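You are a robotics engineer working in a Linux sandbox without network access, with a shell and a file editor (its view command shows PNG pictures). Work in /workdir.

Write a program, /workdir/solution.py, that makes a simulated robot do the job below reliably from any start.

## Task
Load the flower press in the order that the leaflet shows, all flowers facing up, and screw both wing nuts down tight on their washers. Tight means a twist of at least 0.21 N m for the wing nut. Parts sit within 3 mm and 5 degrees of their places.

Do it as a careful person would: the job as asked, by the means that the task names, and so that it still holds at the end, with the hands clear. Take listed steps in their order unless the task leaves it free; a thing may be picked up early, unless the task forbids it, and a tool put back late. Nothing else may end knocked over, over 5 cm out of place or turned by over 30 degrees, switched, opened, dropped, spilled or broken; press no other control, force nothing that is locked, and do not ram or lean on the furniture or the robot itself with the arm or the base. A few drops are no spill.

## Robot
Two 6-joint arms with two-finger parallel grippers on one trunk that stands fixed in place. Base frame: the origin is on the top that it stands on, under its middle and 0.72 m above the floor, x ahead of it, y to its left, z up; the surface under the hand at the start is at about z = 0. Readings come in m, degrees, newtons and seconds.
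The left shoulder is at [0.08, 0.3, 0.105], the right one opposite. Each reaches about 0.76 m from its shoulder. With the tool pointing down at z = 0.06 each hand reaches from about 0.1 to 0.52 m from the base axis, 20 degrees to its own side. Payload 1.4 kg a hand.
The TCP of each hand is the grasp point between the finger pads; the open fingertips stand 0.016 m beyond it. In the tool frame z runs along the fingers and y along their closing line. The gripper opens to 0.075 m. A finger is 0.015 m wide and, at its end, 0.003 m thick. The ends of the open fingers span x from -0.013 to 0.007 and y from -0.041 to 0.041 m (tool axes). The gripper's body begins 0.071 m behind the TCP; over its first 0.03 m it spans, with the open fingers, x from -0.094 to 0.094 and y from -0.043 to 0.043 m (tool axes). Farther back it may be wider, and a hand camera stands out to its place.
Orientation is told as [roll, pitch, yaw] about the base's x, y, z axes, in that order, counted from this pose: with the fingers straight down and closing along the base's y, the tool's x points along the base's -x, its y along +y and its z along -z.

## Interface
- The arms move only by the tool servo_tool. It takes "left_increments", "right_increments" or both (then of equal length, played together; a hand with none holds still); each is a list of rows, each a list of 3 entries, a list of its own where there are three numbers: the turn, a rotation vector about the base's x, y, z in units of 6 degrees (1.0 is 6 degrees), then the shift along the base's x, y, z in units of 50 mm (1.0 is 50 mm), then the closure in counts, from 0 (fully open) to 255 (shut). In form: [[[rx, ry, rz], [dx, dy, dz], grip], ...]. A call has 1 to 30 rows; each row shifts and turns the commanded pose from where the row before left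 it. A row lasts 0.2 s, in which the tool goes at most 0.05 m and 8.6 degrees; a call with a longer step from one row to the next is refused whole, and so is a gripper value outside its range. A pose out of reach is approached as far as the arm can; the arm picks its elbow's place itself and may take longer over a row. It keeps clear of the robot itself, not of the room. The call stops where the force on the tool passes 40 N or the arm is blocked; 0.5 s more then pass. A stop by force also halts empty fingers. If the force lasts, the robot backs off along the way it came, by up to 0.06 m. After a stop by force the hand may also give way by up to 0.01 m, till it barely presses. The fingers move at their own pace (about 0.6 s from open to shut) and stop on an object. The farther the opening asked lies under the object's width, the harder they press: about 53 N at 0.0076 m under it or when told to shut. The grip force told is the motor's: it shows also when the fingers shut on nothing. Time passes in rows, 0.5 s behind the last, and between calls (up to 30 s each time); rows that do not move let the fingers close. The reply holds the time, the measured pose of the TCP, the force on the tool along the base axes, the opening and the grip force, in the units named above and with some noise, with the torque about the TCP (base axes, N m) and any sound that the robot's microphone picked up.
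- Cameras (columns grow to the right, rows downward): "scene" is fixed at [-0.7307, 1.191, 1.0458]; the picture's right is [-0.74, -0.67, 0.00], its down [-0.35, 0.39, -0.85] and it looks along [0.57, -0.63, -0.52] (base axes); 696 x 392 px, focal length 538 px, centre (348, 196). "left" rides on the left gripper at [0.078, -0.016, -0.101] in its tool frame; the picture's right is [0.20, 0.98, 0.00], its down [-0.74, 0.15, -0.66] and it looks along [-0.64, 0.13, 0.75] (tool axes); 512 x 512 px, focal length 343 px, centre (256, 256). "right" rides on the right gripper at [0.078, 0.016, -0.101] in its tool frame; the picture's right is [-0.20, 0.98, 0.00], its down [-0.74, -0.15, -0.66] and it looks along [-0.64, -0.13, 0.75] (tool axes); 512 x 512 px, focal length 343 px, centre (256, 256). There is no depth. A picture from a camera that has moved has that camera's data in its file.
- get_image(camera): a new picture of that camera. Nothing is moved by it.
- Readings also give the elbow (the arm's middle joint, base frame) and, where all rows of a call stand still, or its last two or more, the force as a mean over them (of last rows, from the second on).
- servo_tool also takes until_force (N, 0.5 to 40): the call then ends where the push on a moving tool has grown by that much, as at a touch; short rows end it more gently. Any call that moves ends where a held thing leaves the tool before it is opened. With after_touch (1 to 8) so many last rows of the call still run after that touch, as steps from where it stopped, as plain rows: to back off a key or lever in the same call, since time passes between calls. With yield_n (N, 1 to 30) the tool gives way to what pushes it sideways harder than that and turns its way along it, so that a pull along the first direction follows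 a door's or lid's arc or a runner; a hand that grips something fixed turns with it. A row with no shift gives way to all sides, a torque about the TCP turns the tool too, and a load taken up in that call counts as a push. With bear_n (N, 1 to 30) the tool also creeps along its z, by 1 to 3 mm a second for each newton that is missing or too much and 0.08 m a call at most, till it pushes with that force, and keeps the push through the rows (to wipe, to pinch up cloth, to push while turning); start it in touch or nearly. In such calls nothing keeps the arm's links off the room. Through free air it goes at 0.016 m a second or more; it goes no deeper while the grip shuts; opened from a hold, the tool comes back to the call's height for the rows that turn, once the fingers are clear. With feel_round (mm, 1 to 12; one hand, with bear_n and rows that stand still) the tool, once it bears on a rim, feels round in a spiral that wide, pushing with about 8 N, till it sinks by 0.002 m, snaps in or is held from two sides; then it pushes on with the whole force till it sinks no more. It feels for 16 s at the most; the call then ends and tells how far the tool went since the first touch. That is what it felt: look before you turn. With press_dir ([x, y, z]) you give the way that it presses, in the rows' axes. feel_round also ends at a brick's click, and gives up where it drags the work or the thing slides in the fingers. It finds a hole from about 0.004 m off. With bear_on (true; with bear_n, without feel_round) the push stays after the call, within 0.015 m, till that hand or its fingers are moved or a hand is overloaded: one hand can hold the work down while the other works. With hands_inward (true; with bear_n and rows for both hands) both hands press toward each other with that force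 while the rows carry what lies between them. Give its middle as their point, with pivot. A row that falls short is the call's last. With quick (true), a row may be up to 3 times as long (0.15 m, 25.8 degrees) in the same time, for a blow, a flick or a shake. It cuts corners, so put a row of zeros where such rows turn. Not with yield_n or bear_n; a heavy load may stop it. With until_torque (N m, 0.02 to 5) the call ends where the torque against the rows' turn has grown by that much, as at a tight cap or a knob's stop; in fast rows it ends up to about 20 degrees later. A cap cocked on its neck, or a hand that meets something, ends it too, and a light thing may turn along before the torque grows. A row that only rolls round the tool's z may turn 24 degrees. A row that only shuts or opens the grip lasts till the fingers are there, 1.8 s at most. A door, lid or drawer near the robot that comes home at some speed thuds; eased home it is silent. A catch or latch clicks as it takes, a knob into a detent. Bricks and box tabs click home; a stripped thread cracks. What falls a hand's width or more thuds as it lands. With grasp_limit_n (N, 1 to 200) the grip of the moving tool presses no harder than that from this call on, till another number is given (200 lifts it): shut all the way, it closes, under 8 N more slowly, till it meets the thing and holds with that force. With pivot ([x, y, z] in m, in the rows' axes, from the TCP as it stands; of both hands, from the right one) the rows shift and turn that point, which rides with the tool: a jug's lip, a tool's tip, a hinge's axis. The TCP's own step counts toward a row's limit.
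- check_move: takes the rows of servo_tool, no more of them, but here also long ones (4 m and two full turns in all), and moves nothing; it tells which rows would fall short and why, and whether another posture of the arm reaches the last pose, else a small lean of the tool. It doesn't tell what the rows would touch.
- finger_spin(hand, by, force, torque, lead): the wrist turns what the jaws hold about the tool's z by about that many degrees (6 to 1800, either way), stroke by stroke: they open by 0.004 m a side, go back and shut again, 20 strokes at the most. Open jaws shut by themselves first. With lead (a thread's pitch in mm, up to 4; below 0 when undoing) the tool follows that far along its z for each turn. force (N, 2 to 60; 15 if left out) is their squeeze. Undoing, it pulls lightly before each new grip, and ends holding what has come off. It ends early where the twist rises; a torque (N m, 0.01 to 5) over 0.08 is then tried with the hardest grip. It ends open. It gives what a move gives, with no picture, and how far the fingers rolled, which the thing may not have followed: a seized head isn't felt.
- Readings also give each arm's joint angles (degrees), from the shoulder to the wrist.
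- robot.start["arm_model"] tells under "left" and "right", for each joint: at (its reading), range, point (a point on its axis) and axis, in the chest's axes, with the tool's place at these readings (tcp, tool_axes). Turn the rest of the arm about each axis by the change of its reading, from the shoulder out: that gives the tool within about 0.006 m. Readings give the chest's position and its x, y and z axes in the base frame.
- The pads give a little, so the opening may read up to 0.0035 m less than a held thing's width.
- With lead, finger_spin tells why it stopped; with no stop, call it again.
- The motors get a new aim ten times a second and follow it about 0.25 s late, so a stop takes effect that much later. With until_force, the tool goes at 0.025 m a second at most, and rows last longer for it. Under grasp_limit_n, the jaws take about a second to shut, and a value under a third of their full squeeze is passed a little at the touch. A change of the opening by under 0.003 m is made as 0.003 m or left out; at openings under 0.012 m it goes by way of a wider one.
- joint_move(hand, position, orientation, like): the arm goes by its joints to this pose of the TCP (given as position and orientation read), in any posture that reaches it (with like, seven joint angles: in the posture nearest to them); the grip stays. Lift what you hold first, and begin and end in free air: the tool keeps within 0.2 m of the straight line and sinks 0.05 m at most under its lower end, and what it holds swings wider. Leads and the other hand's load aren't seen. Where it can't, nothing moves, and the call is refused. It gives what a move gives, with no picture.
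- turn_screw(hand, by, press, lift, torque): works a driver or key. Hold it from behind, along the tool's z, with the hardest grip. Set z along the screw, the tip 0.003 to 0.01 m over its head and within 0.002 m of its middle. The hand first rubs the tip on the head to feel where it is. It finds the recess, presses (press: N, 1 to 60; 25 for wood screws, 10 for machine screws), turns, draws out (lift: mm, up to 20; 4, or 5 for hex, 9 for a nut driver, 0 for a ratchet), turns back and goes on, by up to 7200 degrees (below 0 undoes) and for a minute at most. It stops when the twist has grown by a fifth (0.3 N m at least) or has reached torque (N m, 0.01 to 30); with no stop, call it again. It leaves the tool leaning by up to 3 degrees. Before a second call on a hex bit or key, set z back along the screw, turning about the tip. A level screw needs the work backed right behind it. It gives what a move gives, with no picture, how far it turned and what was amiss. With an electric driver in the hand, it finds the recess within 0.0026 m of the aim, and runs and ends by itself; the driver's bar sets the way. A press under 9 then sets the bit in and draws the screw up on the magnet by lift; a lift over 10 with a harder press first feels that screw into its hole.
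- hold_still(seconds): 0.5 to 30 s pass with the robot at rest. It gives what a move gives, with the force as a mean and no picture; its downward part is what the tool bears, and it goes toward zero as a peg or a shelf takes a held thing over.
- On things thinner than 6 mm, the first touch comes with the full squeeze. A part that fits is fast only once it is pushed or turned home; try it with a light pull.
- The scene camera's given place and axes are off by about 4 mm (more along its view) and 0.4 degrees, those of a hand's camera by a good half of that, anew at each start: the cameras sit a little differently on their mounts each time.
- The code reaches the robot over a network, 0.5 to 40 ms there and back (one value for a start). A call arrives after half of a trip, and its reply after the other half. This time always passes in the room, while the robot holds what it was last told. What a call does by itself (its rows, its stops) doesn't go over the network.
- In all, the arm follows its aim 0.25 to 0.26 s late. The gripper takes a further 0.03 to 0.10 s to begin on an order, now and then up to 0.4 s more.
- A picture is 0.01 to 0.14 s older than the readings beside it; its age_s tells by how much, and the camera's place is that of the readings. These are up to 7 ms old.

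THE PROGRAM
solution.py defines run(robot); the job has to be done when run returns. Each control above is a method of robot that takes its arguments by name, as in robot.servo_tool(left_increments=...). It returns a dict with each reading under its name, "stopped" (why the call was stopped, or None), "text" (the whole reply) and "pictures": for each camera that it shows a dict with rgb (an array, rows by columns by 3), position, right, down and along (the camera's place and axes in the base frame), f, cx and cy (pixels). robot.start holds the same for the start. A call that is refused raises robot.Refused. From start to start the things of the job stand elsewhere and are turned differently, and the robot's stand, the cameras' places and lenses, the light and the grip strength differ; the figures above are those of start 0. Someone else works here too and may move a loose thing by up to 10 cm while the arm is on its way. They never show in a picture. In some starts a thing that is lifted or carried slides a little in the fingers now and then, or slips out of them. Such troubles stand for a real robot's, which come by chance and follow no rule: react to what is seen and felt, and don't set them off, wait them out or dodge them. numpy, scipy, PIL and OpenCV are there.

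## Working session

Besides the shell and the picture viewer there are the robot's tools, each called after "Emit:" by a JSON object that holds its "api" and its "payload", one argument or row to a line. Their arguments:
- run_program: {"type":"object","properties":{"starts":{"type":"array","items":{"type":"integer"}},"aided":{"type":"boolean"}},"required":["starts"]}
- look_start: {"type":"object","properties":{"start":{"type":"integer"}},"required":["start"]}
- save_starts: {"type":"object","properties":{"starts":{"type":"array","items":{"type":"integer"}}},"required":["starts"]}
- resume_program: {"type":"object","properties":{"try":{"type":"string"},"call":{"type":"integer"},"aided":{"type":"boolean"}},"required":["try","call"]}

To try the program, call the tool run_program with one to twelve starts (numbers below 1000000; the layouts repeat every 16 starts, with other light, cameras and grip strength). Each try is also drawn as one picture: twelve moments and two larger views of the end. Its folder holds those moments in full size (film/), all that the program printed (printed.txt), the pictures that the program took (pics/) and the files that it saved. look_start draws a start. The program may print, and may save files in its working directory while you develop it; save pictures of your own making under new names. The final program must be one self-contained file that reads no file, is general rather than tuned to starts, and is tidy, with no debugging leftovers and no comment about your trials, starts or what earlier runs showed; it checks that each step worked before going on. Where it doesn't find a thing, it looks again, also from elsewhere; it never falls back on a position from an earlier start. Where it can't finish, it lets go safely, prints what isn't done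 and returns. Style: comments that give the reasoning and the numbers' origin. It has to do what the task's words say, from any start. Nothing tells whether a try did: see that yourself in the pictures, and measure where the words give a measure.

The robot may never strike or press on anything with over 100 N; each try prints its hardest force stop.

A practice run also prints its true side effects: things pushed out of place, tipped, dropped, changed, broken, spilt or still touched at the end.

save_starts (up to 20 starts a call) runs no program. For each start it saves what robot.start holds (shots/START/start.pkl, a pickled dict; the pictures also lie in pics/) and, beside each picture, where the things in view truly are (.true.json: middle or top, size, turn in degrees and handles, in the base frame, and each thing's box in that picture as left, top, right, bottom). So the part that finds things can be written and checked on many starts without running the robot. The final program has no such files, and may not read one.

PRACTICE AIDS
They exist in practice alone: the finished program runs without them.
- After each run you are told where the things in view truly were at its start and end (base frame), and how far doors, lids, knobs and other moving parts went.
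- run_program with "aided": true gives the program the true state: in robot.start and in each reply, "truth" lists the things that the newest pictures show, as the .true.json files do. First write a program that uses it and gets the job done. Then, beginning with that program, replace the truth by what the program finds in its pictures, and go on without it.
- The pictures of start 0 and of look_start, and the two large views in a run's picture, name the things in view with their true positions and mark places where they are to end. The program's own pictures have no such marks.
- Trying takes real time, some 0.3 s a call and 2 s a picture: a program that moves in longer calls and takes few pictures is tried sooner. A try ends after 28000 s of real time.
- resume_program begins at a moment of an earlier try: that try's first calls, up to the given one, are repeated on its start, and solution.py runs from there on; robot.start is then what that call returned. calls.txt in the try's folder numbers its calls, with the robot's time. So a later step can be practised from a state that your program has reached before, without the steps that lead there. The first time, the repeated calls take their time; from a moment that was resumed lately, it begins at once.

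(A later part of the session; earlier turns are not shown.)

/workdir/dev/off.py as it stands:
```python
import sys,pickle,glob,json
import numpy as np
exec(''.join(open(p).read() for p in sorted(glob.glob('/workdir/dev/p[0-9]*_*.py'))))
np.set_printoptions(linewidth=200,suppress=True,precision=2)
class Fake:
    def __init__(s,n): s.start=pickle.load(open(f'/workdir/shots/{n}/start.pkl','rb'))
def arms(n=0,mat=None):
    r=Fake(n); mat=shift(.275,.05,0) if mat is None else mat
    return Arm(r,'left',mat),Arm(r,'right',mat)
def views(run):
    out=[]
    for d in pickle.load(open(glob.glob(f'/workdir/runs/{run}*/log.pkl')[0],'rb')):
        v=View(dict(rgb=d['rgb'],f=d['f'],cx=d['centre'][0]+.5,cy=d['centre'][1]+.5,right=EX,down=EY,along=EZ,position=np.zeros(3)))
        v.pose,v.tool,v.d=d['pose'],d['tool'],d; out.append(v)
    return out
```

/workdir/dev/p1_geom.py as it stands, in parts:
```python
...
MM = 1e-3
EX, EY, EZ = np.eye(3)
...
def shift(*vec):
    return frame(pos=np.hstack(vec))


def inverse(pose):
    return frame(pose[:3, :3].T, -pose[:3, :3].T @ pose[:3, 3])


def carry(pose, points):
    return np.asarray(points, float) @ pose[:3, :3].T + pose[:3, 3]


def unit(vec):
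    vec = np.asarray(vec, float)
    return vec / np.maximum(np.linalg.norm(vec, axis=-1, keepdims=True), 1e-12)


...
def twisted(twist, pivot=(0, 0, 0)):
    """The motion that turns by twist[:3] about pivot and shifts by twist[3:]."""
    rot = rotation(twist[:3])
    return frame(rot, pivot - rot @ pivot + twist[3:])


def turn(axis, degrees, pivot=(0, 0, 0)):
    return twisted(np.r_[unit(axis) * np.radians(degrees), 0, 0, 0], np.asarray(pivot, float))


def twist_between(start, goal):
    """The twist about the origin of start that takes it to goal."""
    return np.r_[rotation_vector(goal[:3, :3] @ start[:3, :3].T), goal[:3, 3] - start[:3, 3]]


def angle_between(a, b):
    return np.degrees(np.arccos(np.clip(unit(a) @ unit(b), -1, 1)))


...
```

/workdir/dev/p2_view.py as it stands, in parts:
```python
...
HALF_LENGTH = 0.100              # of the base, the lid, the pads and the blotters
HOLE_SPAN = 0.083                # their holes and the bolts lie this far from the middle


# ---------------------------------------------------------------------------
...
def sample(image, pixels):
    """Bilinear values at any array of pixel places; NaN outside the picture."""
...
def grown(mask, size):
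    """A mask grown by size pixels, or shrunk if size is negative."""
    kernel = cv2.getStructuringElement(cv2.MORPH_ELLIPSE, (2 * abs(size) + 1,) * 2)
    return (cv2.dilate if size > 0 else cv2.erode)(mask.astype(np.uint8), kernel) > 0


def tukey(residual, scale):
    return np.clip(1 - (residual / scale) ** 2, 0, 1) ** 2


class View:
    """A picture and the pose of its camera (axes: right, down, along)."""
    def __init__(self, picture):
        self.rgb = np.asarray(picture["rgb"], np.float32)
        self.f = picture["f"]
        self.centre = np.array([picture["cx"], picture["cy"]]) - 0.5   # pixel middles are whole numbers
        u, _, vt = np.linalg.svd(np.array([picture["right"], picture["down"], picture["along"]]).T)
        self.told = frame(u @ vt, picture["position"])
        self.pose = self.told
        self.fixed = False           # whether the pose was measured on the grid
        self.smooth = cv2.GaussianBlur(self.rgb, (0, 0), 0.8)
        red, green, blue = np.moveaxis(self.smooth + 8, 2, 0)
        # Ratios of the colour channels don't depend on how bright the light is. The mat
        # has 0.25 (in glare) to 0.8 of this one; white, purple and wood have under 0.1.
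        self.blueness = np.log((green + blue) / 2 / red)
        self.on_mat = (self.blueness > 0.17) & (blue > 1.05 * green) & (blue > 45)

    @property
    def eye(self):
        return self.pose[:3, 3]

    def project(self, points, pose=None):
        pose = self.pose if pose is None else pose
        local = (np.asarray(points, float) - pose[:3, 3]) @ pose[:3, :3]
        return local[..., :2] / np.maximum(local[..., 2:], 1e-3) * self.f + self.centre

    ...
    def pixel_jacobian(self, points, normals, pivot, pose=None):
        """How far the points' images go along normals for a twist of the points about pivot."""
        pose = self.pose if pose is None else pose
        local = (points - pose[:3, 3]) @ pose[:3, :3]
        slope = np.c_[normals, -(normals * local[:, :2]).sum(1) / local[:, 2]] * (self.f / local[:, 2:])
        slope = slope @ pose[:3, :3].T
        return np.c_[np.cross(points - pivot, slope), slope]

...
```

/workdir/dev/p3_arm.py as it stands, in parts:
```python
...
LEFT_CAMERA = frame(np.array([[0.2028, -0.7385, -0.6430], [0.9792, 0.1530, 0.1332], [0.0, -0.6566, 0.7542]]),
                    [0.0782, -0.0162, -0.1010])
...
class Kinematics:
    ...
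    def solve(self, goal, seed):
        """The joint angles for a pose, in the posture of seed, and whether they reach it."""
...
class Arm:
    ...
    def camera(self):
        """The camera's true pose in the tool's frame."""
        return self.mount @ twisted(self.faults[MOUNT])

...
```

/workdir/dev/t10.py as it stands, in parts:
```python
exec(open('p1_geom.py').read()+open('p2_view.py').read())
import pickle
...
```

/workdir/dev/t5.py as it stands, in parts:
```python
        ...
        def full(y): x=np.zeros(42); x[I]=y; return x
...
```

View /tmp/s.png

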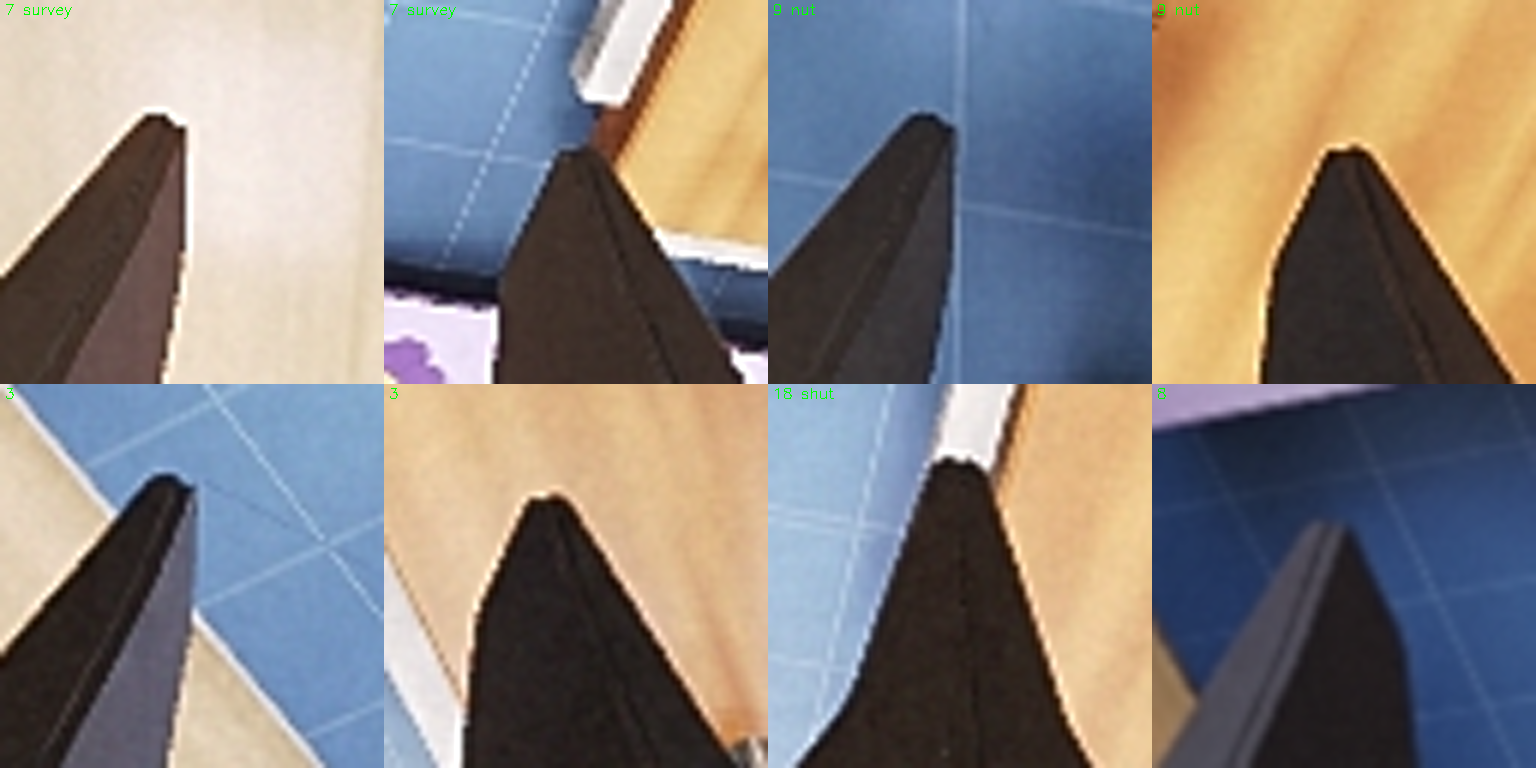

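```bash
cd /workdir/dev; git mv 2>/dev/null; mv p3_arm.py p4_arm.py; cat > p3_shape.py <<'E'


# ---------------------------------------------------------------------------
# Shapes, and fitting their outlines to the edges in pictures
# ---------------------------------------------------------------------------

def ring(radius, z, x=0.0, count=24):
    angles = np.linspace(0, 2 * np.pi, count, endpoint=False)
    return np.c_[x + radius * np.cos(angles), radius * np.sin(angles), np.full(count, z)]


class Shape:
    """A thing in its own frame: convex pieces, given by their corners, and the rims of its holes,
    each running anticlockwise when seen from the side on which it shows."""

    def __init__(self, pieces, rims=(), plain=False):
        self.pieces, self.rims = list(pieces), list(rims)
        self.plain = plain           # whether its colour stays the same from the edge inward

    def hulls(self, view, pose):
        """Each piece's silhouette, as a loop of its corners."""
        loops = []
        for piece in self.pieces:
            points = carry(pose, piece)
            order = cv2.convexHull(view.project(points).astype(np.float32), returnPoints=False)
            loops.append(points[order[:, 0]])
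        return loops

    def mask(self, view, pose):
        out = np.zeros(view.rgb.shape[:2], np.uint8)
        for loop in self.hulls(view, pose):
            cv2.fillConvexPoly(out, np.clip(view.project(loop), -4000, 4000).round().astype(np.int32), 1)
        return out > 0

    def outline(self, view, pose, spacing=3.0):
        """Points on the visible outline, their pixels, and the normals there, away from the thing."""
        loops = self.hulls(view, pose)
        for rim in self.rims:
            rim = carry(pose, rim)
            if np.cross(rim[1] - rim[0], rim[2] - rim[1]) @ (view.eye - rim[0]) > 0:
                loops.append(rim)
        corners = [view.project(loop) for loop in loops]
        sides = [np.roll(loop, -1, 0) - loop for loop in corners]
        outward = [unit(side[:, ::-1] * [1, -1]) for side in sides]
        found = []
        for k, loop in enumerate(loops):
            ends = np.r_[0, np.cumsum(np.minimum(np.linalg.norm(sides[k], axis=1), 900))]
            gap = spacing if k < len(self.pieces) else spacing / 2.5
            stations = np.arange(gap / 2, ends[-1], gap)
            side = np.searchsorted(ends, stations) - 1
            share = ((stations - ends[side]) / (ends[side + 1] - ends[side]))[:, None]
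            points = loop[side] * (1 - share) + loop[(side + 1) % len(loop)] * share
            pixels = view.project(points)
            keep = np.ones(len(points), bool)
            for other in range(len(self.pieces) if k < len(self.pieces) else 0):
                if other != k:
                    keep &= (pixels @ outward[other].T - (corners[other] * outward[other]).sum(1)).max(1) > 0.5
            found.append(np.c_[points, pixels, outward[k][side]][keep])
        found = np.vstack(found)
        return found[:, :3], found[:, 3:5], found[:, 5:]


def nearest_edges(view, pixels, normals, reach, plain):
    """Along each normal, the offset to the likeliest edge within reach pixels, and its weight."""
    steps = np.arange(-reach - 3, reach + 1.6, 0.5)
    line = pixels[:, None] + steps[:, None] * normals[:, None]
    beside = normals[:, None, ::-1] * [0.8, -0.8]
    profile = sum(sample(view.rgb, line + k * beside) for k in (-1, 0, 1)) / 3
    slope = np.nan_to_num(np.linalg.norm(profile[:, 5:-1] - profile[:, 3:-3], axis=2))
    steps, before, peak, after = steps[5:-3], slope[:, :-2], slope[:, 1:-1], slope[:, 2:]
    strength = peak / (peak + 20) * ((peak >= before) & (peak > after) & (peak > 5))
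    if plain:
        deep = np.log(sample(view.smooth, pixels - (reach + 4) * normals) + 20)
        strength = strength * np.nan_to_num(
            1 / (1 + (np.linalg.norm(np.log(profile[:, 1:-7] + 20) - deep[:, None], axis=2) / 0.3) ** 2))
    row, best = np.arange(len(pixels)), (strength * np.exp(-0.5 * (steps / reach) ** 2)).argmax(1)
    before, peak, after = before[row, best], peak[row, best], after[row, best]
    offsets = steps[best] + 0.25 * (after - before) / np.maximum(2 * peak - before - after, 1e-3)
    # The pictures' gamma makes the brighter side of an edge look wider, by up to 0.4 px.
    inner, outer = (np.nan_to_num(profile[row, best + k].sum(1)) + 30 for k in (2, 8))
    return offsets - EDGE_BIAS * (inner - outer) / (inner + outer), strength[row, best]


EDGE_BIAS = 0.6


class Fit:
    """A shape's pose fitted to its outline in some pictures, starting from a guess. The guess
    counts as a measurement too: spread tells how good it is (degrees, then metres, in its own axes)."""

    def __init__(self, shape, guess, views, spread, reaches=(6, 4, 2.5, 1.5), ignore=None):
        axes = np.kron(np.eye(2), guess[:3, :3])
        sigma = np.maximum(np.r_[np.radians(spread[:3]), spread[3:]], 1e-6)
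        prior = axes @ np.diag(sigma ** -2.0) @ axes.T
        pose = guess
        for reach in reaches:
            jac, offsets, weights = np.zeros((0, 6)), np.zeros(0), np.zeros(0)
            for view in views:
                points, pixels, normals = shape.outline(view, pose)
                keep = view.shows(pixels) if ignore is None else ~ignore(points, pixels, view)
                found = nearest_edges(view, pixels[keep], normals[keep], reach, shape.plain)
                jac = np.vstack([jac, view.pixel_jacobian(points[keep], normals[keep], pose[:3, 3])])
                offsets, weights = np.r_[offsets, found[0]], np.r_[weights, found[1]]
            step = np.zeros(6)
            for scale in (2.0, 1.0, 0.7, 0.6):
                trust = weights * tukey(offsets - jac @ step, scale * reach)
                self.information = jac.T @ (jac * trust[:, None])
                step = np.linalg.solve(self.information + prior,
                                       jac.T @ (trust * offsets) + prior @ twist_between(pose, guess))
            pose = twisted(step, pose[:3, 3]) @ pose
        self.pose, self.count = pose, len(offsets)
        # The share of the outline that lies on an edge: about 0.15 by chance, 0.5 to 0.8 when right.
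        self.support = (weights * tukey(offsets - jac @ step, 1.5)).sum() / max(self.count, 1)


def strip_shape(width):
    """The top face of a flat part, with its two holes."""
    face = np.array([[x, y, 0] for x in (-HALF_LENGTH, HALF_LENGTH) for y in (-width / 2, width / 2)])
    return Shape([face], [ring(HOLE_RADIUS, 0, x) for x in (-HOLE_SPAN, HOLE_SPAN)], plain=True)


# A finger in cross sections, in mm in the tool's frame: z, its back edge's x, its front edge's x,
# its inner face (from the half opening) and its outer face. Measured with the other hand's camera.
FINGER = np.array([[16, -4, 5, 0, 2.2], [14, -6, 7, 0, 2.9], [0, -19, 7, 0.5, 7.5], [-20, -37, 7, 1, 14],
                   [-35, -53, 7, 1.5, 24], [-43, -66, 7, 2, 33], [-50, -95, 7, 2, 33],
                   [-62, -95, 7, 2, 33]]) * MM


def finger_shape(opening, cuts=None):
    """Both fingers, each as a stack of convex slices between the given cross sections."""
    cuts = cuts or [(k, k + 1) for k in range(len(FINGER) - 1)]
    return Shape([np.array([[x, side * (opening / 2 + y), z] for z, *section in FINGER[first:last + 1]
                            for x in section[:2] for y in section[2:]])
                  for side in (-1, 1) for first, last in cuts])
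E
python3 - <<'E'
s=open('p2_view.py').read()
s=s.replace('''HOLE_SPAN = 0.083                # their holes and the bolts lie this far from the middle
''','''HOLE_SPAN = 0.083                # their holes and the bolts lie this far from the middle
HOLE_RADIUS = 0.0038
''')
s=s.replace('''        self.on_mat = (self.blueness > 0.17) & (blue > 1.05 * green) & (blue > 45)
''','''        self.on_mat = (self.blueness > 0.17) & (blue > 1.05 * green) & (blue > 45)
        self.clear = np.zeros(self.rgb.shape[:2], bool)   # the pixels that the hand does not hide
        self.clear[3:-3, 3:-3] = True

    def shows(self, pixels):
        cols, rows = np.moveaxis(np.clip(pixels.round(), 0, np.array(self.clear.shape[::-1]) - 1).astype(int), -1, 0)
        return self.clear[rows, cols]
''')
open('p2_view.py','w').write(s)
s=open('off.py').read()
s=s.replace("out.append(v)","v.clear&=~grown(finger_shape(d['opening']).mask(v,v.tool),6); v.clear[385:]=False; out.append(v)")
s+='''
def draw(v,items,scale=2,box=None):
    im=cv2.resize(v.rgb.astype(np.uint8)[...,::-1].copy(),None,fx=scale,fy=scale,interpolation=cv2.INTER_CUBIC)
    for shape,pose in items:
        _,px,n=shape.outline(v,pose)
        for p,m,ok in zip(px,n,v.shows(px)):
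            q=(p+.5)*scale-.5; cv2.circle(im,tuple(np.round(q*16).astype(int).tolist()),12,(0,255,0) if ok else (0,0,255),-1,cv2.LINE_AA,4)
    if box is not None: x0,y0,x1,y1=(np.array(box)*scale).astype(int); im=im[max(y0,0):y1,max(x0,0):x1]
    return im
def sheet(ims,cols):
    h=max(i.shape[0] for i in ims); w=max(i.shape[1] for i in ims); rows=(len(ims)+cols-1)//cols
    S=np.zeros((rows*h,cols*w,3),np.uint8)
    for k,im in enumerate(ims): S[k//cols*h:k//cols*h+im.shape[0],k%cols*w:k%cols*w+im.shape[1]]=im
    cv2.imwrite('/tmp/s.png',S)
def show(t): return np.r_[np.degrees(t[:3]),t[3:]*1e3]
def sp(T): return show(twist_between(np.eye(4),T))
'''
open('off.py','w').write(s)
E
cat > t14.py <<'E'
exec(open('off.py').read())
import time
V=views('011'); S=strip_shape(.054)
for k in (19,20,21,22):
    t=time.time(); f=Fit(S,shift(0,.227,.019),[V[k]],[2,2,3,.004,.004,.003]); print(k,sp(f.pose),f.support,f.count,time.time()-t)
H=inverse(V[22].tool)@f.pose; ims=[]
for k in range(22,30):
    f=Fit(S,V[k].tool@H,[V[k]],[2,3,2,.003,.002,.003]); print(k,sp(f.pose),'in hand',sp(inverse(V[k].tool@H)@f.pose),round(f.support,2),f.count)
    if k in(22,25): ims.append(draw(V[k],[(S,f.pose),(finger_shape(V[k].d['opening']),V[k].tool)],1.5))
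for k in (30,31):
    f=Fit(S,shift(0,0,.022)@turn(EZ,-90),[V[k]],[2,2,3,.004,.004,.003]); print(k,sp(f.pose),f.support,f.count)
sheet(ims,2)
E
python3 t14.py
```

```text
19 [  0.29  -0.39   0.08  -0.12 226.93  18.8 ] 0.8320531378247076 299 0.008498668670654297
20 [  0.39  -0.03   0.01  -0.15 227.06  19.04] 0.7925297455328986 369 0.007992029190063477
21 [  0.04   0.1   -0.05  -0.13 226.96  19.  ] 0.7719008104162183 403 0.008537530899047852
22 [  0.06   0.11  -0.27  -0.04 227.93  18.9 ] 0.7767805445649861 335 0.00746607780456543
22 [  0.05   0.1   -0.28  -0.05 227.93  18.91] in hand [-0.01 -0.01 -0.01 -0.01 -0.    0.01] 0.78 335
23 [  0.2   -0.33  -0.15   1.09 227.4   80.08] in hand [-0.01  0.05 -0.01  0.01  0.01  0.1 ] 0.77 335
24 [  0.18  -0.45 -89.41   2.44  -0.26  82.43] in hand [ 0.01  0.13  0.   -0.04  0.01  0.25] 0.76 337
25 [ -0.09   0.18 -90.07  -0.02   0.36  66.33] in hand [-0.07  0.16  0.01 -0.02  0.03  0.12] 0.78 337
26 [ -0.07   0.16 -90.16   0.07   0.32  63.62] in hand [-0.07  0.16  0.01  0.04  0.06 -0.01] 0.78 338
27 [ -0.1    0.22 -90.16   0.23   0.77  56.75] in hand [-0.15  0.19  0.02  0.04  0.08 -0.04] 0.73 338
28 [ -0.19   0.48 -90.19   0.78   0.85  42.85] in hand [-0.18  0.18  0.01  0.04  0.04  0.13] 0.65 337
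29 [ -0.43   0.44 -90.26   0.49   1.15  27.57] in hand [-0.36  0.06 -0.03  0.05  0.02  0.29] 0.69 336
30 [  0.2   -0.07 -90.23   0.44   1.17  22.09] 0.6918362148488293 396
31 [  0.32  -0.31 -90.21   0.32   1.21  22.32] 0.6870010153476772 314
```

View /tmp/s.png

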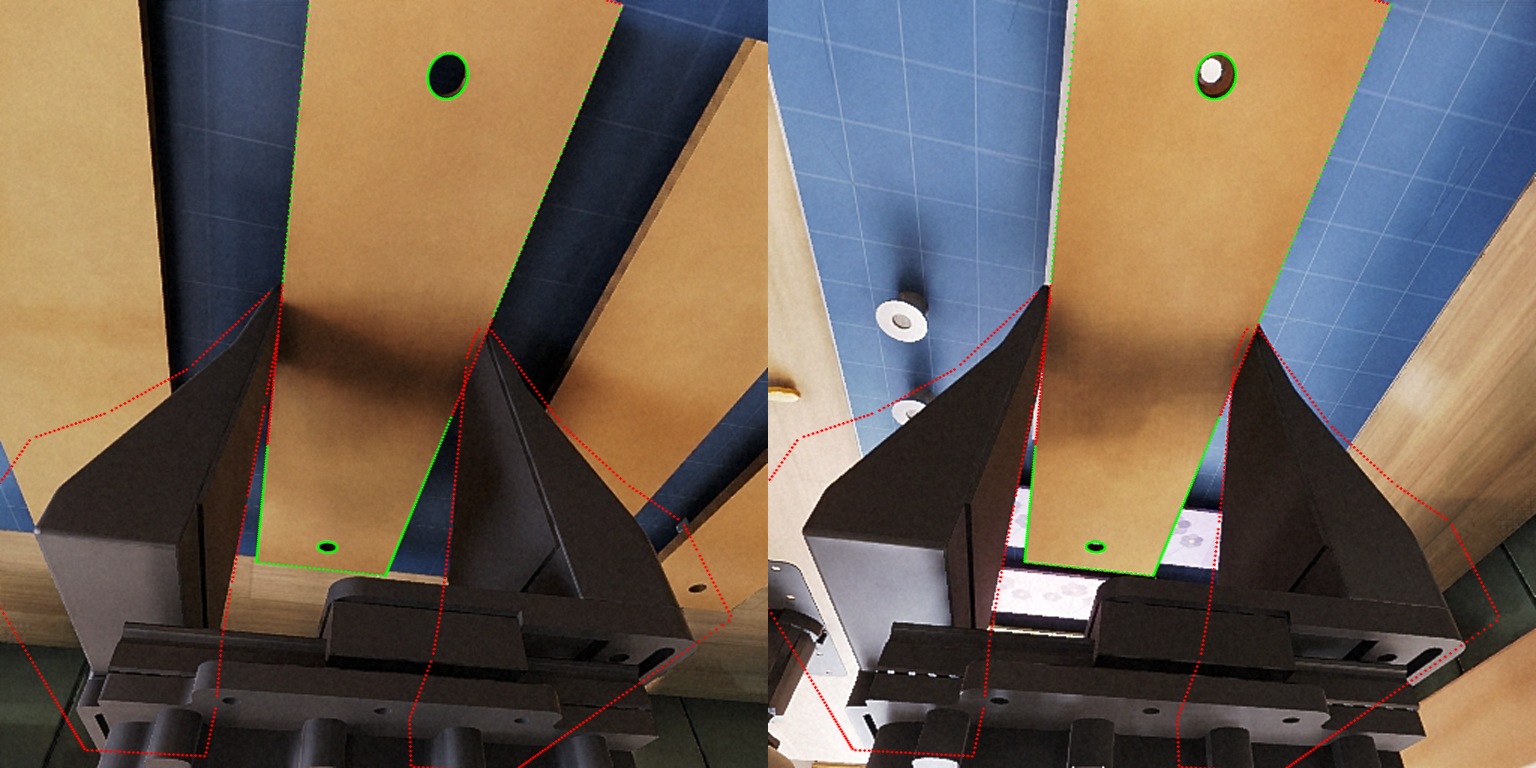

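```bash
cd /workdir/dev; cat > t15.py <<'E'
exec(open('off.py').read())
from scipy.optimize import minimize
data=[]
for n in range(16):
    r=Fake(n)
    for hand,side in(('left',1),('right',-1)):
        v=View(r.start['pictures'][hand]); v.pose=np.diag([1,side,1,1.])@LEFT_CAMERA@np.diag([side,1,1,1.]); data.append((v,side,r.start[hand+'_gripper_width']))
def tips(p,opening):
    S=np.array([[16,p[0],p[1],p[2],p[3]],[p[4],p[5],7,p[6],p[7]],[0,p[8],7,p[9],p[10]]])*MM
    return Shape([np.array([[x,side*(opening/2+y),z] for z,*s in S for x in s[:2] for y in s[2:]]) for side in(-1,1)])
ign=lambda pts,px,view: pts[:,2]<.004
poses=[np.eye(4)]*32
def run(p,first=False):
    out=[]
    for k,(v,side,o) in enumerate(data):
        f=Fit(tips(p,o),poses[k] if not first else np.eye(4),[v],[.01,.01,.3,.003,.003,.003],(10,6,4,2.5,1.5) if first else (1.5,1.5),ignore=lambda pts,px,view:(pts-poses[k][:3,3])[:,2]<(.006 if first else .003))
        out.append(f)
    return out
p=np.array([-4,5,0,2.2,14,-6,0,2.9,-19,.5,7.5])
for it in range(3):
    F=run(p,it==0); poses=[f.pose for f in F]; F=run(p); poses=[f.pose for f in F]
    E=np.array([sp(f.pose)*[s,1,s,1,s,1] for f,(v,s,o) in zip(F,data)]); print(np.mean([f.support for f in F]),E.mean(0),E.std(0))
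    def cost(q): 
        q=q.copy(); q[2]=0
        return -np.mean([f.support for f in run(q)])
    for step in (.6,.3):
        for j in (0,1,3,4,5,6,7,8,9,10):
            c=[cost(p+np.eye(11)[j]*d) for d in(-step,0,step)]; p[j]+=(np.argmin(c)-1)*step
    print(p)
print(np.array([f.support for f in F]))
ims=[draw(data[k][0],[(tips(p,data[k][2]),poses[k])],6,b) for k in(0,2) for b in((130,170,194,234),(320,200,384,264))]
sheet(ims,4)
E
time python3 t15.py
```

```text
0.5688451051485288 [ 0.    0.   -0.01 -1.67  0.22 -0.57] [0.   0.   0.09 1.94 1.28 1.89]
[ -3.4   5.6   0.    1.3  14.   -5.7   0.    3.5 -19.9   0.5   6.6]
0.6326843824046628 [ 0.    0.   -0.11 -1.88  0.21 -0.68] [0.   0.   0.16 1.91 1.28 1.92]
[ -3.1   6.5   0.    2.2  14.   -5.7   0.    3.2 -20.2   0.2   5.7]
0.6849241363367617 [ 0.    0.   -0.1  -1.28  0.17 -0.7 ] [0.   0.   0.17 1.89 1.28 1.91]
[ -3.7   7.1   0.    2.8  13.1  -6.3   0.    2.3 -19.6   0.2   6. ]
[0.68 0.69 0.77 0.72 0.62 0.75 0.7  0.76 0.76 0.72 0.57 0.74 0.71 0.74 0.68 0.73 0.67 0.66 0.65 0.74 0.69 0.69 0.61 0.55 0.69 0.62 0.76 0.74 0.71 0.63 0.58 0.58]
real	0m9.630s
user	0m9.490s
sys	0m0.356s
```

View /tmp/s.png

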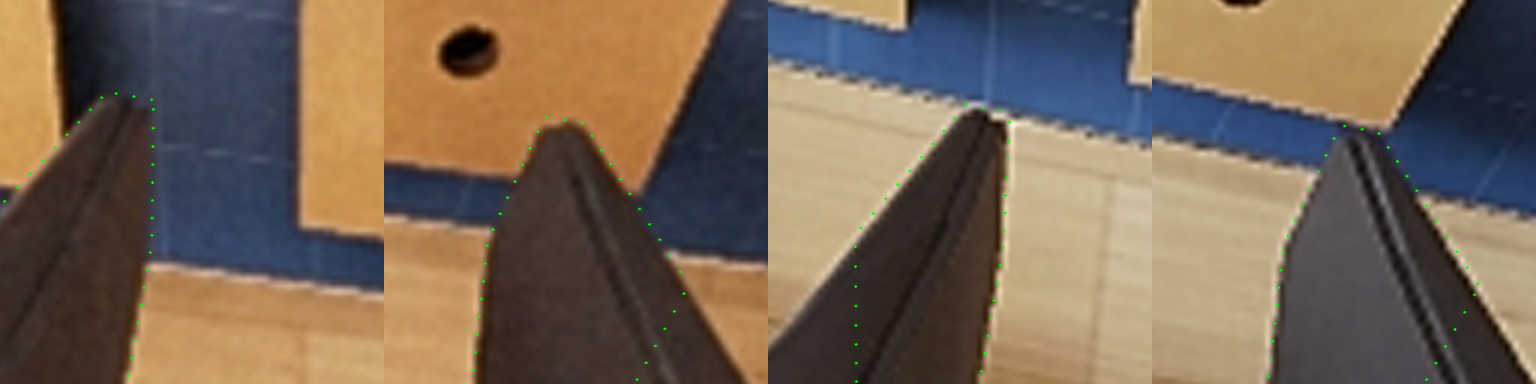

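```bash
cd /workdir/dev; cat >> t15.py <<'E'
from scipy.optimize import least_squares
def tips2(p,opening):
    S=np.array([[16,p[0],p[1],p[8],p[2]],[14.5,p[3],p[9],0,p[4]],[5,p[5],p[9],p[6],p[7]]])*MM
    return Shape([np.array([[x,side*(opening/2+y),z] for z,*s in S for x in s[:2] for y in s[2:]]) for side in(-1,1)])
q=np.array([-3.7,6,2.3,-5.5,2.6,-15,.2,4.5,0.1,7]); T=np.array([f.pose[:3,3] for f in F])*1e3
for it in range(3):
    pts=[]
    for k,(v,side,o) in enumerate(data):
        P,px,n=tips2(q,o).outline(v,shift(T[k]*MM),1.0); keep=P[:,2]-T[k,2]*MM>.0065
        off,w=nearest_edges(v,px[keep],n[keep],2,False); pts.append((px[keep]+off[:,None]*n[keep],w,(P[keep,1]>T[k,1]*MM).astype(int)))
    def res(x):
        q,T=x[:10],x[10:].reshape(-1,3); out=[T.ravel()/1.9*3,(q-[-3.7,6,2.3,-5.5,2.6,-15,.2,4.5,0.1,7])*.3]
        for k,(v,side,o) in enumerate(data):
            loops=[v.project(l) for l in tips2(q,o).hulls(v,shift(T[k]*MM))]; e,w,which=pts[k]; d=[]
            for c in loops:
                n=unit((np.roll(c,-1,0)-c)[:,::-1]*[1,-1]); d.append((e@n.T-(c*n).sum(1)).max(1))
            out.append(np.where(which,d[1],d[0])*w)
        return np.concatenate(out)
    s=least_squares(res,np.r_[q,T.ravel()],loss='soft_l1',f_scale=.4,max_nfev=12,diff_step=None); q,T=s.x[:10],s.x[10:].reshape(-1,3)
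    print(q,T.mean(0),T.std(0),np.median(abs(s.fun)))
ims=[draw(data[k][0],[(tips2(q,data[k][2]),shift(T[k]*MM))],6,b) for k in(0,2) for b in((130,170,194,234),(320,200,384,264))]
sheet(ims,4)
E
time python3 t15.py | tail -3
```

```text
[ -4.92   4.38   2.3   -6.87   2.39 -15.3   -0.02   4.14   0.01   6.3 ] [ 0.1   0.34 -0.67] [1.88 1.24 1.88] 0.1111088310917005
[ -4.9    4.35   2.3   -6.93   2.38 -15.23  -0.05   4.1   -0.01   6.34] [ 0.12  0.35 -0.73] [1.88 1.24 1.88] 0.11633463902974493
[ -4.92   4.32   2.3   -6.89   2.37 -15.3   -0.03   4.11   0.01   6.32] [ 0.12  0.35 -0.68] [1.88 1.24 1.88] 0.1168056746295299
real	0m22.002s
user	0m26.323s
sys	0m0.400s
```

```bash
cd /workdir/dev; python3 - <<'E'
s=open('p3_shape.py').read()
a=s.index('FINGER = np.array'); b=s.index('def finger_shape')
s=s[:a]+'''FINGER = np.array([[16, -4.9, 4.3, 0, 2.3], [14.5, -6.9, 6.3, 0, 2.4], [5, -15.3, 6.3, 0, 4.1],
                   [-20, -37, 6.3, 0.5, 12], [-35, -53, 6.3, 1.5, 21], [-43, -66, 6.3, 2, 27],
                   [-50, -95, 6.3, 2, 27], [-62, -95, 6.3, 2, 27]]) * MM
TIP = FINGER[0, 0]


'''+s[b:]
open('p3_shape.py','w').write(s)
E
cat > t16.py <<'E'
exec(open('off.py').read())
def search(make,p,views,guess,spread,steps=(.4,.2,.1,.05),**k):
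    p=np.array(p,float); pose=Fit(make(p),guess,views,spread,**k).pose
    for step in steps:
      for rep in range(2):
        for j in range(len(p)):
            c=[Fit(make(p+np.eye(len(p))[j]*d),pose,views,spread,(1.5,1.5),**k).support for d in(-step,0,step)]; p[j]+=(np.argmax(c)-1)*step
        f=Fit(make(p),pose,views,spread,(1.5,1.5),**k); pose=f.pose
    print(p,sp(pose),round(f.support,2)); return make(p),pose
A=views('011'); B=views('013'); ims=[]
def crop(v,item,at,r=32,s=4):
    c=v.project(at); return draw(v,[item],s,(c[0]-r,c[1]-r,c[0]+r,c[1]+r))
if __name__=='__main__':
  def strip(p): return Shape([np.array([[x,y,0] for x in(-p[0],p[0]) for y in(-p[1],p[1])])*MM],[ring(p[2]*MM,0,x*MM) for x in(-p[3],p[3])],True)
  search(strip,[100,27,3.8,83],A[19:22],shift(0,.227,.019),[.01,.01,1,.002,.002,1e-5])
  def base(p): return Shape([np.array([[x,y,0] for x in(-p[0],p[0]) for y in(-p[1],p[1])])*MM],plain=True)
  for V in(A,B): search(base,[100,28],V[1:6],shift(0,0,.018)@turn(EZ,-90),[.01,.01,1,.002,.002,.002])
  def bolt(p): return Shape([np.vstack([ring(p[0]*MM,-.030),ring(p[0]*MM,-p[1]*MM),ring(p[2]*MM,0)])])
  for V in(A,B):
    for y in(.083,-.083):
        it=search(bolt,[3,1.5,2],V[1:6],shift(0,y,.059),[.01,.01,.01,.002,.002,.002],ignore=lambda p,px,v:~v.shows(px)|(p[:,2]<.032))
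        ims+=[crop(V[k],it,[0,y,.055]) for k in((2,3,4) if y>0 else (2,4,5))]
  def washer(p): return Shape([ring(p[0]*MM,0,count=32)],[ring(p[1]*MM,0)])
  for V in(A,B):
    for y in(-.025,-.075):
        it=search(washer,[9,3.4],V[1:6],shift(-.085,y,.018),[.01,.01,.01,.002,.002,.002])
    ims+=[crop(V[k],it,[-.085,y,.018]) for k in(1,3,4)]
  sheet(ims,6)
E
python3 t16.py
```

```text
[100.2   27.     3.85  83.15] [  0.     0.02  -0.01   0.02 227.02  19.  ] 0.77
[99.75 28.  ] [  0.01   0.   -89.87   0.05  -0.41  17.21] 0.64
[100.1   28.15] [  0.     0.01 -89.97  -0.11   0.05  17.3 ] 0.65
[2.7 1.5 1.7] [-0.    0.   -0.    0.06 83.44 59.38] 0.7
[2.9 1.3 2.3] [ -0.    -0.    -0.    -0.07 -83.36  59.05] 0.71
[2.6  1.3  1.55] [ 0.    0.    0.    0.17 83.55 59.37] 0.7
[2.25 1.4  1.2 ] [ -0.     0.     0.    -0.65 -82.23  57.96] 0.79
[9.1  3.55] [ -0.     0.     0.   -85.15 -24.99  17.39] 0.73
[9.1 3.6] [ -0.    -0.    -0.   -85.05 -75.3   17.24] 0.65
[9.05 3.45] [ -0.     0.    -0.   -85.17 -25.07  17.32] 0.8
[9.05 3.4 ] [ -0.    -0.    -0.   -85.16 -75.13  17.4 ] 0.76
```

View /tmp/s.png

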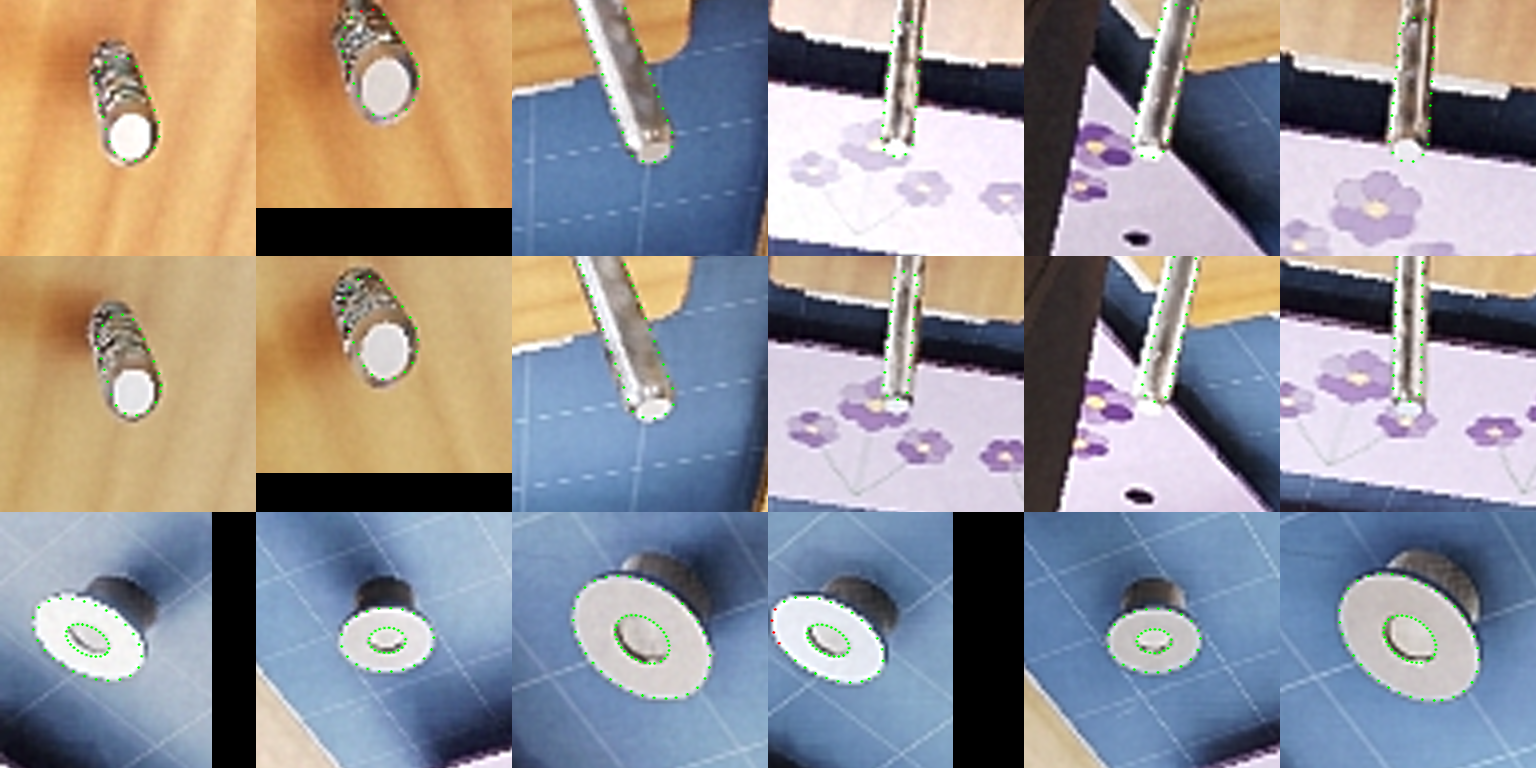

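```bash
cd /workdir/dev; cat > t17.py <<'E'
__name__='x'
exec(open('t16.py').read())
def nut(p):
    r0,r1,h,t=p[:4]; W=np.vstack([[5,1.8],p[4:].reshape(-1,2)])
    wings=[np.array([[s*x,y,z] for x,z in W for y in(-t/2,t/2)])*MM for s in(-1,1)]
    return Shape([np.vstack([ring(r0*MM,0),ring(r1*MM,h*MM)])]+wings)
p=[7,5.5,9,2.6, 8.5,1.5, 14.5,7, 16.5,12, 15.7,15.7, 12.5,17, 9,15, 5.3,9]
N=shift(.213-.275,.103-.05,.011)@turn(EZ,-68)@turn(EX,117)@shift(0,0,-.0085)
S,pose=search(nut,p,B[8:12],N,[3,3,3,.002,.002,.002],steps=(.4,.3,.2,.1))
print(angle_between(pose[:3,2],EZ),[carry(pose,q)[:,2].min() for q in S.pieces])
ims=[crop(B[k],(S,pose),pose[:3,3]+pose[:3,2]*.008,64,3) for k in range(8,12)]
best=None
for roll in(-20,-10,0,10,20):
    N=shift(.144-.275,.09-.05,.006)@turn(EZ,32)@turn(EY,roll)@turn(EX,96)@shift(0,0,-.0085)
    f=Fit(S,N,B[12:16],[10,10,10,.004,.004,.004],(8,6,4,4,2.5,1.5)); print(roll,f.support,sp(f.pose))
    if best is None or f.support>best.support: best=f
pose=best.pose; print(angle_between(pose[:3,2],EZ),angle_between(pose[:3,0],EZ),[carry(pose,q)[:,2].min() for q in S.pieces])
ims+=[crop(B[k],(S,pose),pose[:3,3]+pose[:3,2]*.008,64,3) for k in range(12,16)]
sheet(ims,4)
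E
python3 t17.py
```

```text
[ 7.1  5.9  8.3  2.7  8.4  1.8 14.5  6.6 16.1 11.6 15.2 15.6 12.  16.6  9.  15.   5.6  9.2] [ 97.92 -67.   -42.48 -54.94  55.77  14.15] 0.69
114.06271750414034 [np.float64(0.005380460990755866), np.float64(0.005981675729747275), np.float64(0.006319044599218004)]
-20 0.5984994271150998 [  94.72   16.33   36.03 -135.73   46.86    6.14]
-10 0.5986586896162667 [  94.78   16.42   35.86 -135.72   46.86    6.15]
0 0.5997186284896654 [  94.73   16.48   35.8  -135.72   46.87    6.14]
10 0.5976418491635973 [  94.74   16.58   35.69 -135.71   46.87    6.14]
20 0.5990844084340439 [  94.7    16.63   35.58 -135.7    46.87    6.13]
94.01134769649643 76.37110076920266 [np.float64(-0.0009373237477327033), np.float64(0.00016187632475083737), np.float64(0.00551073462005725)]
```

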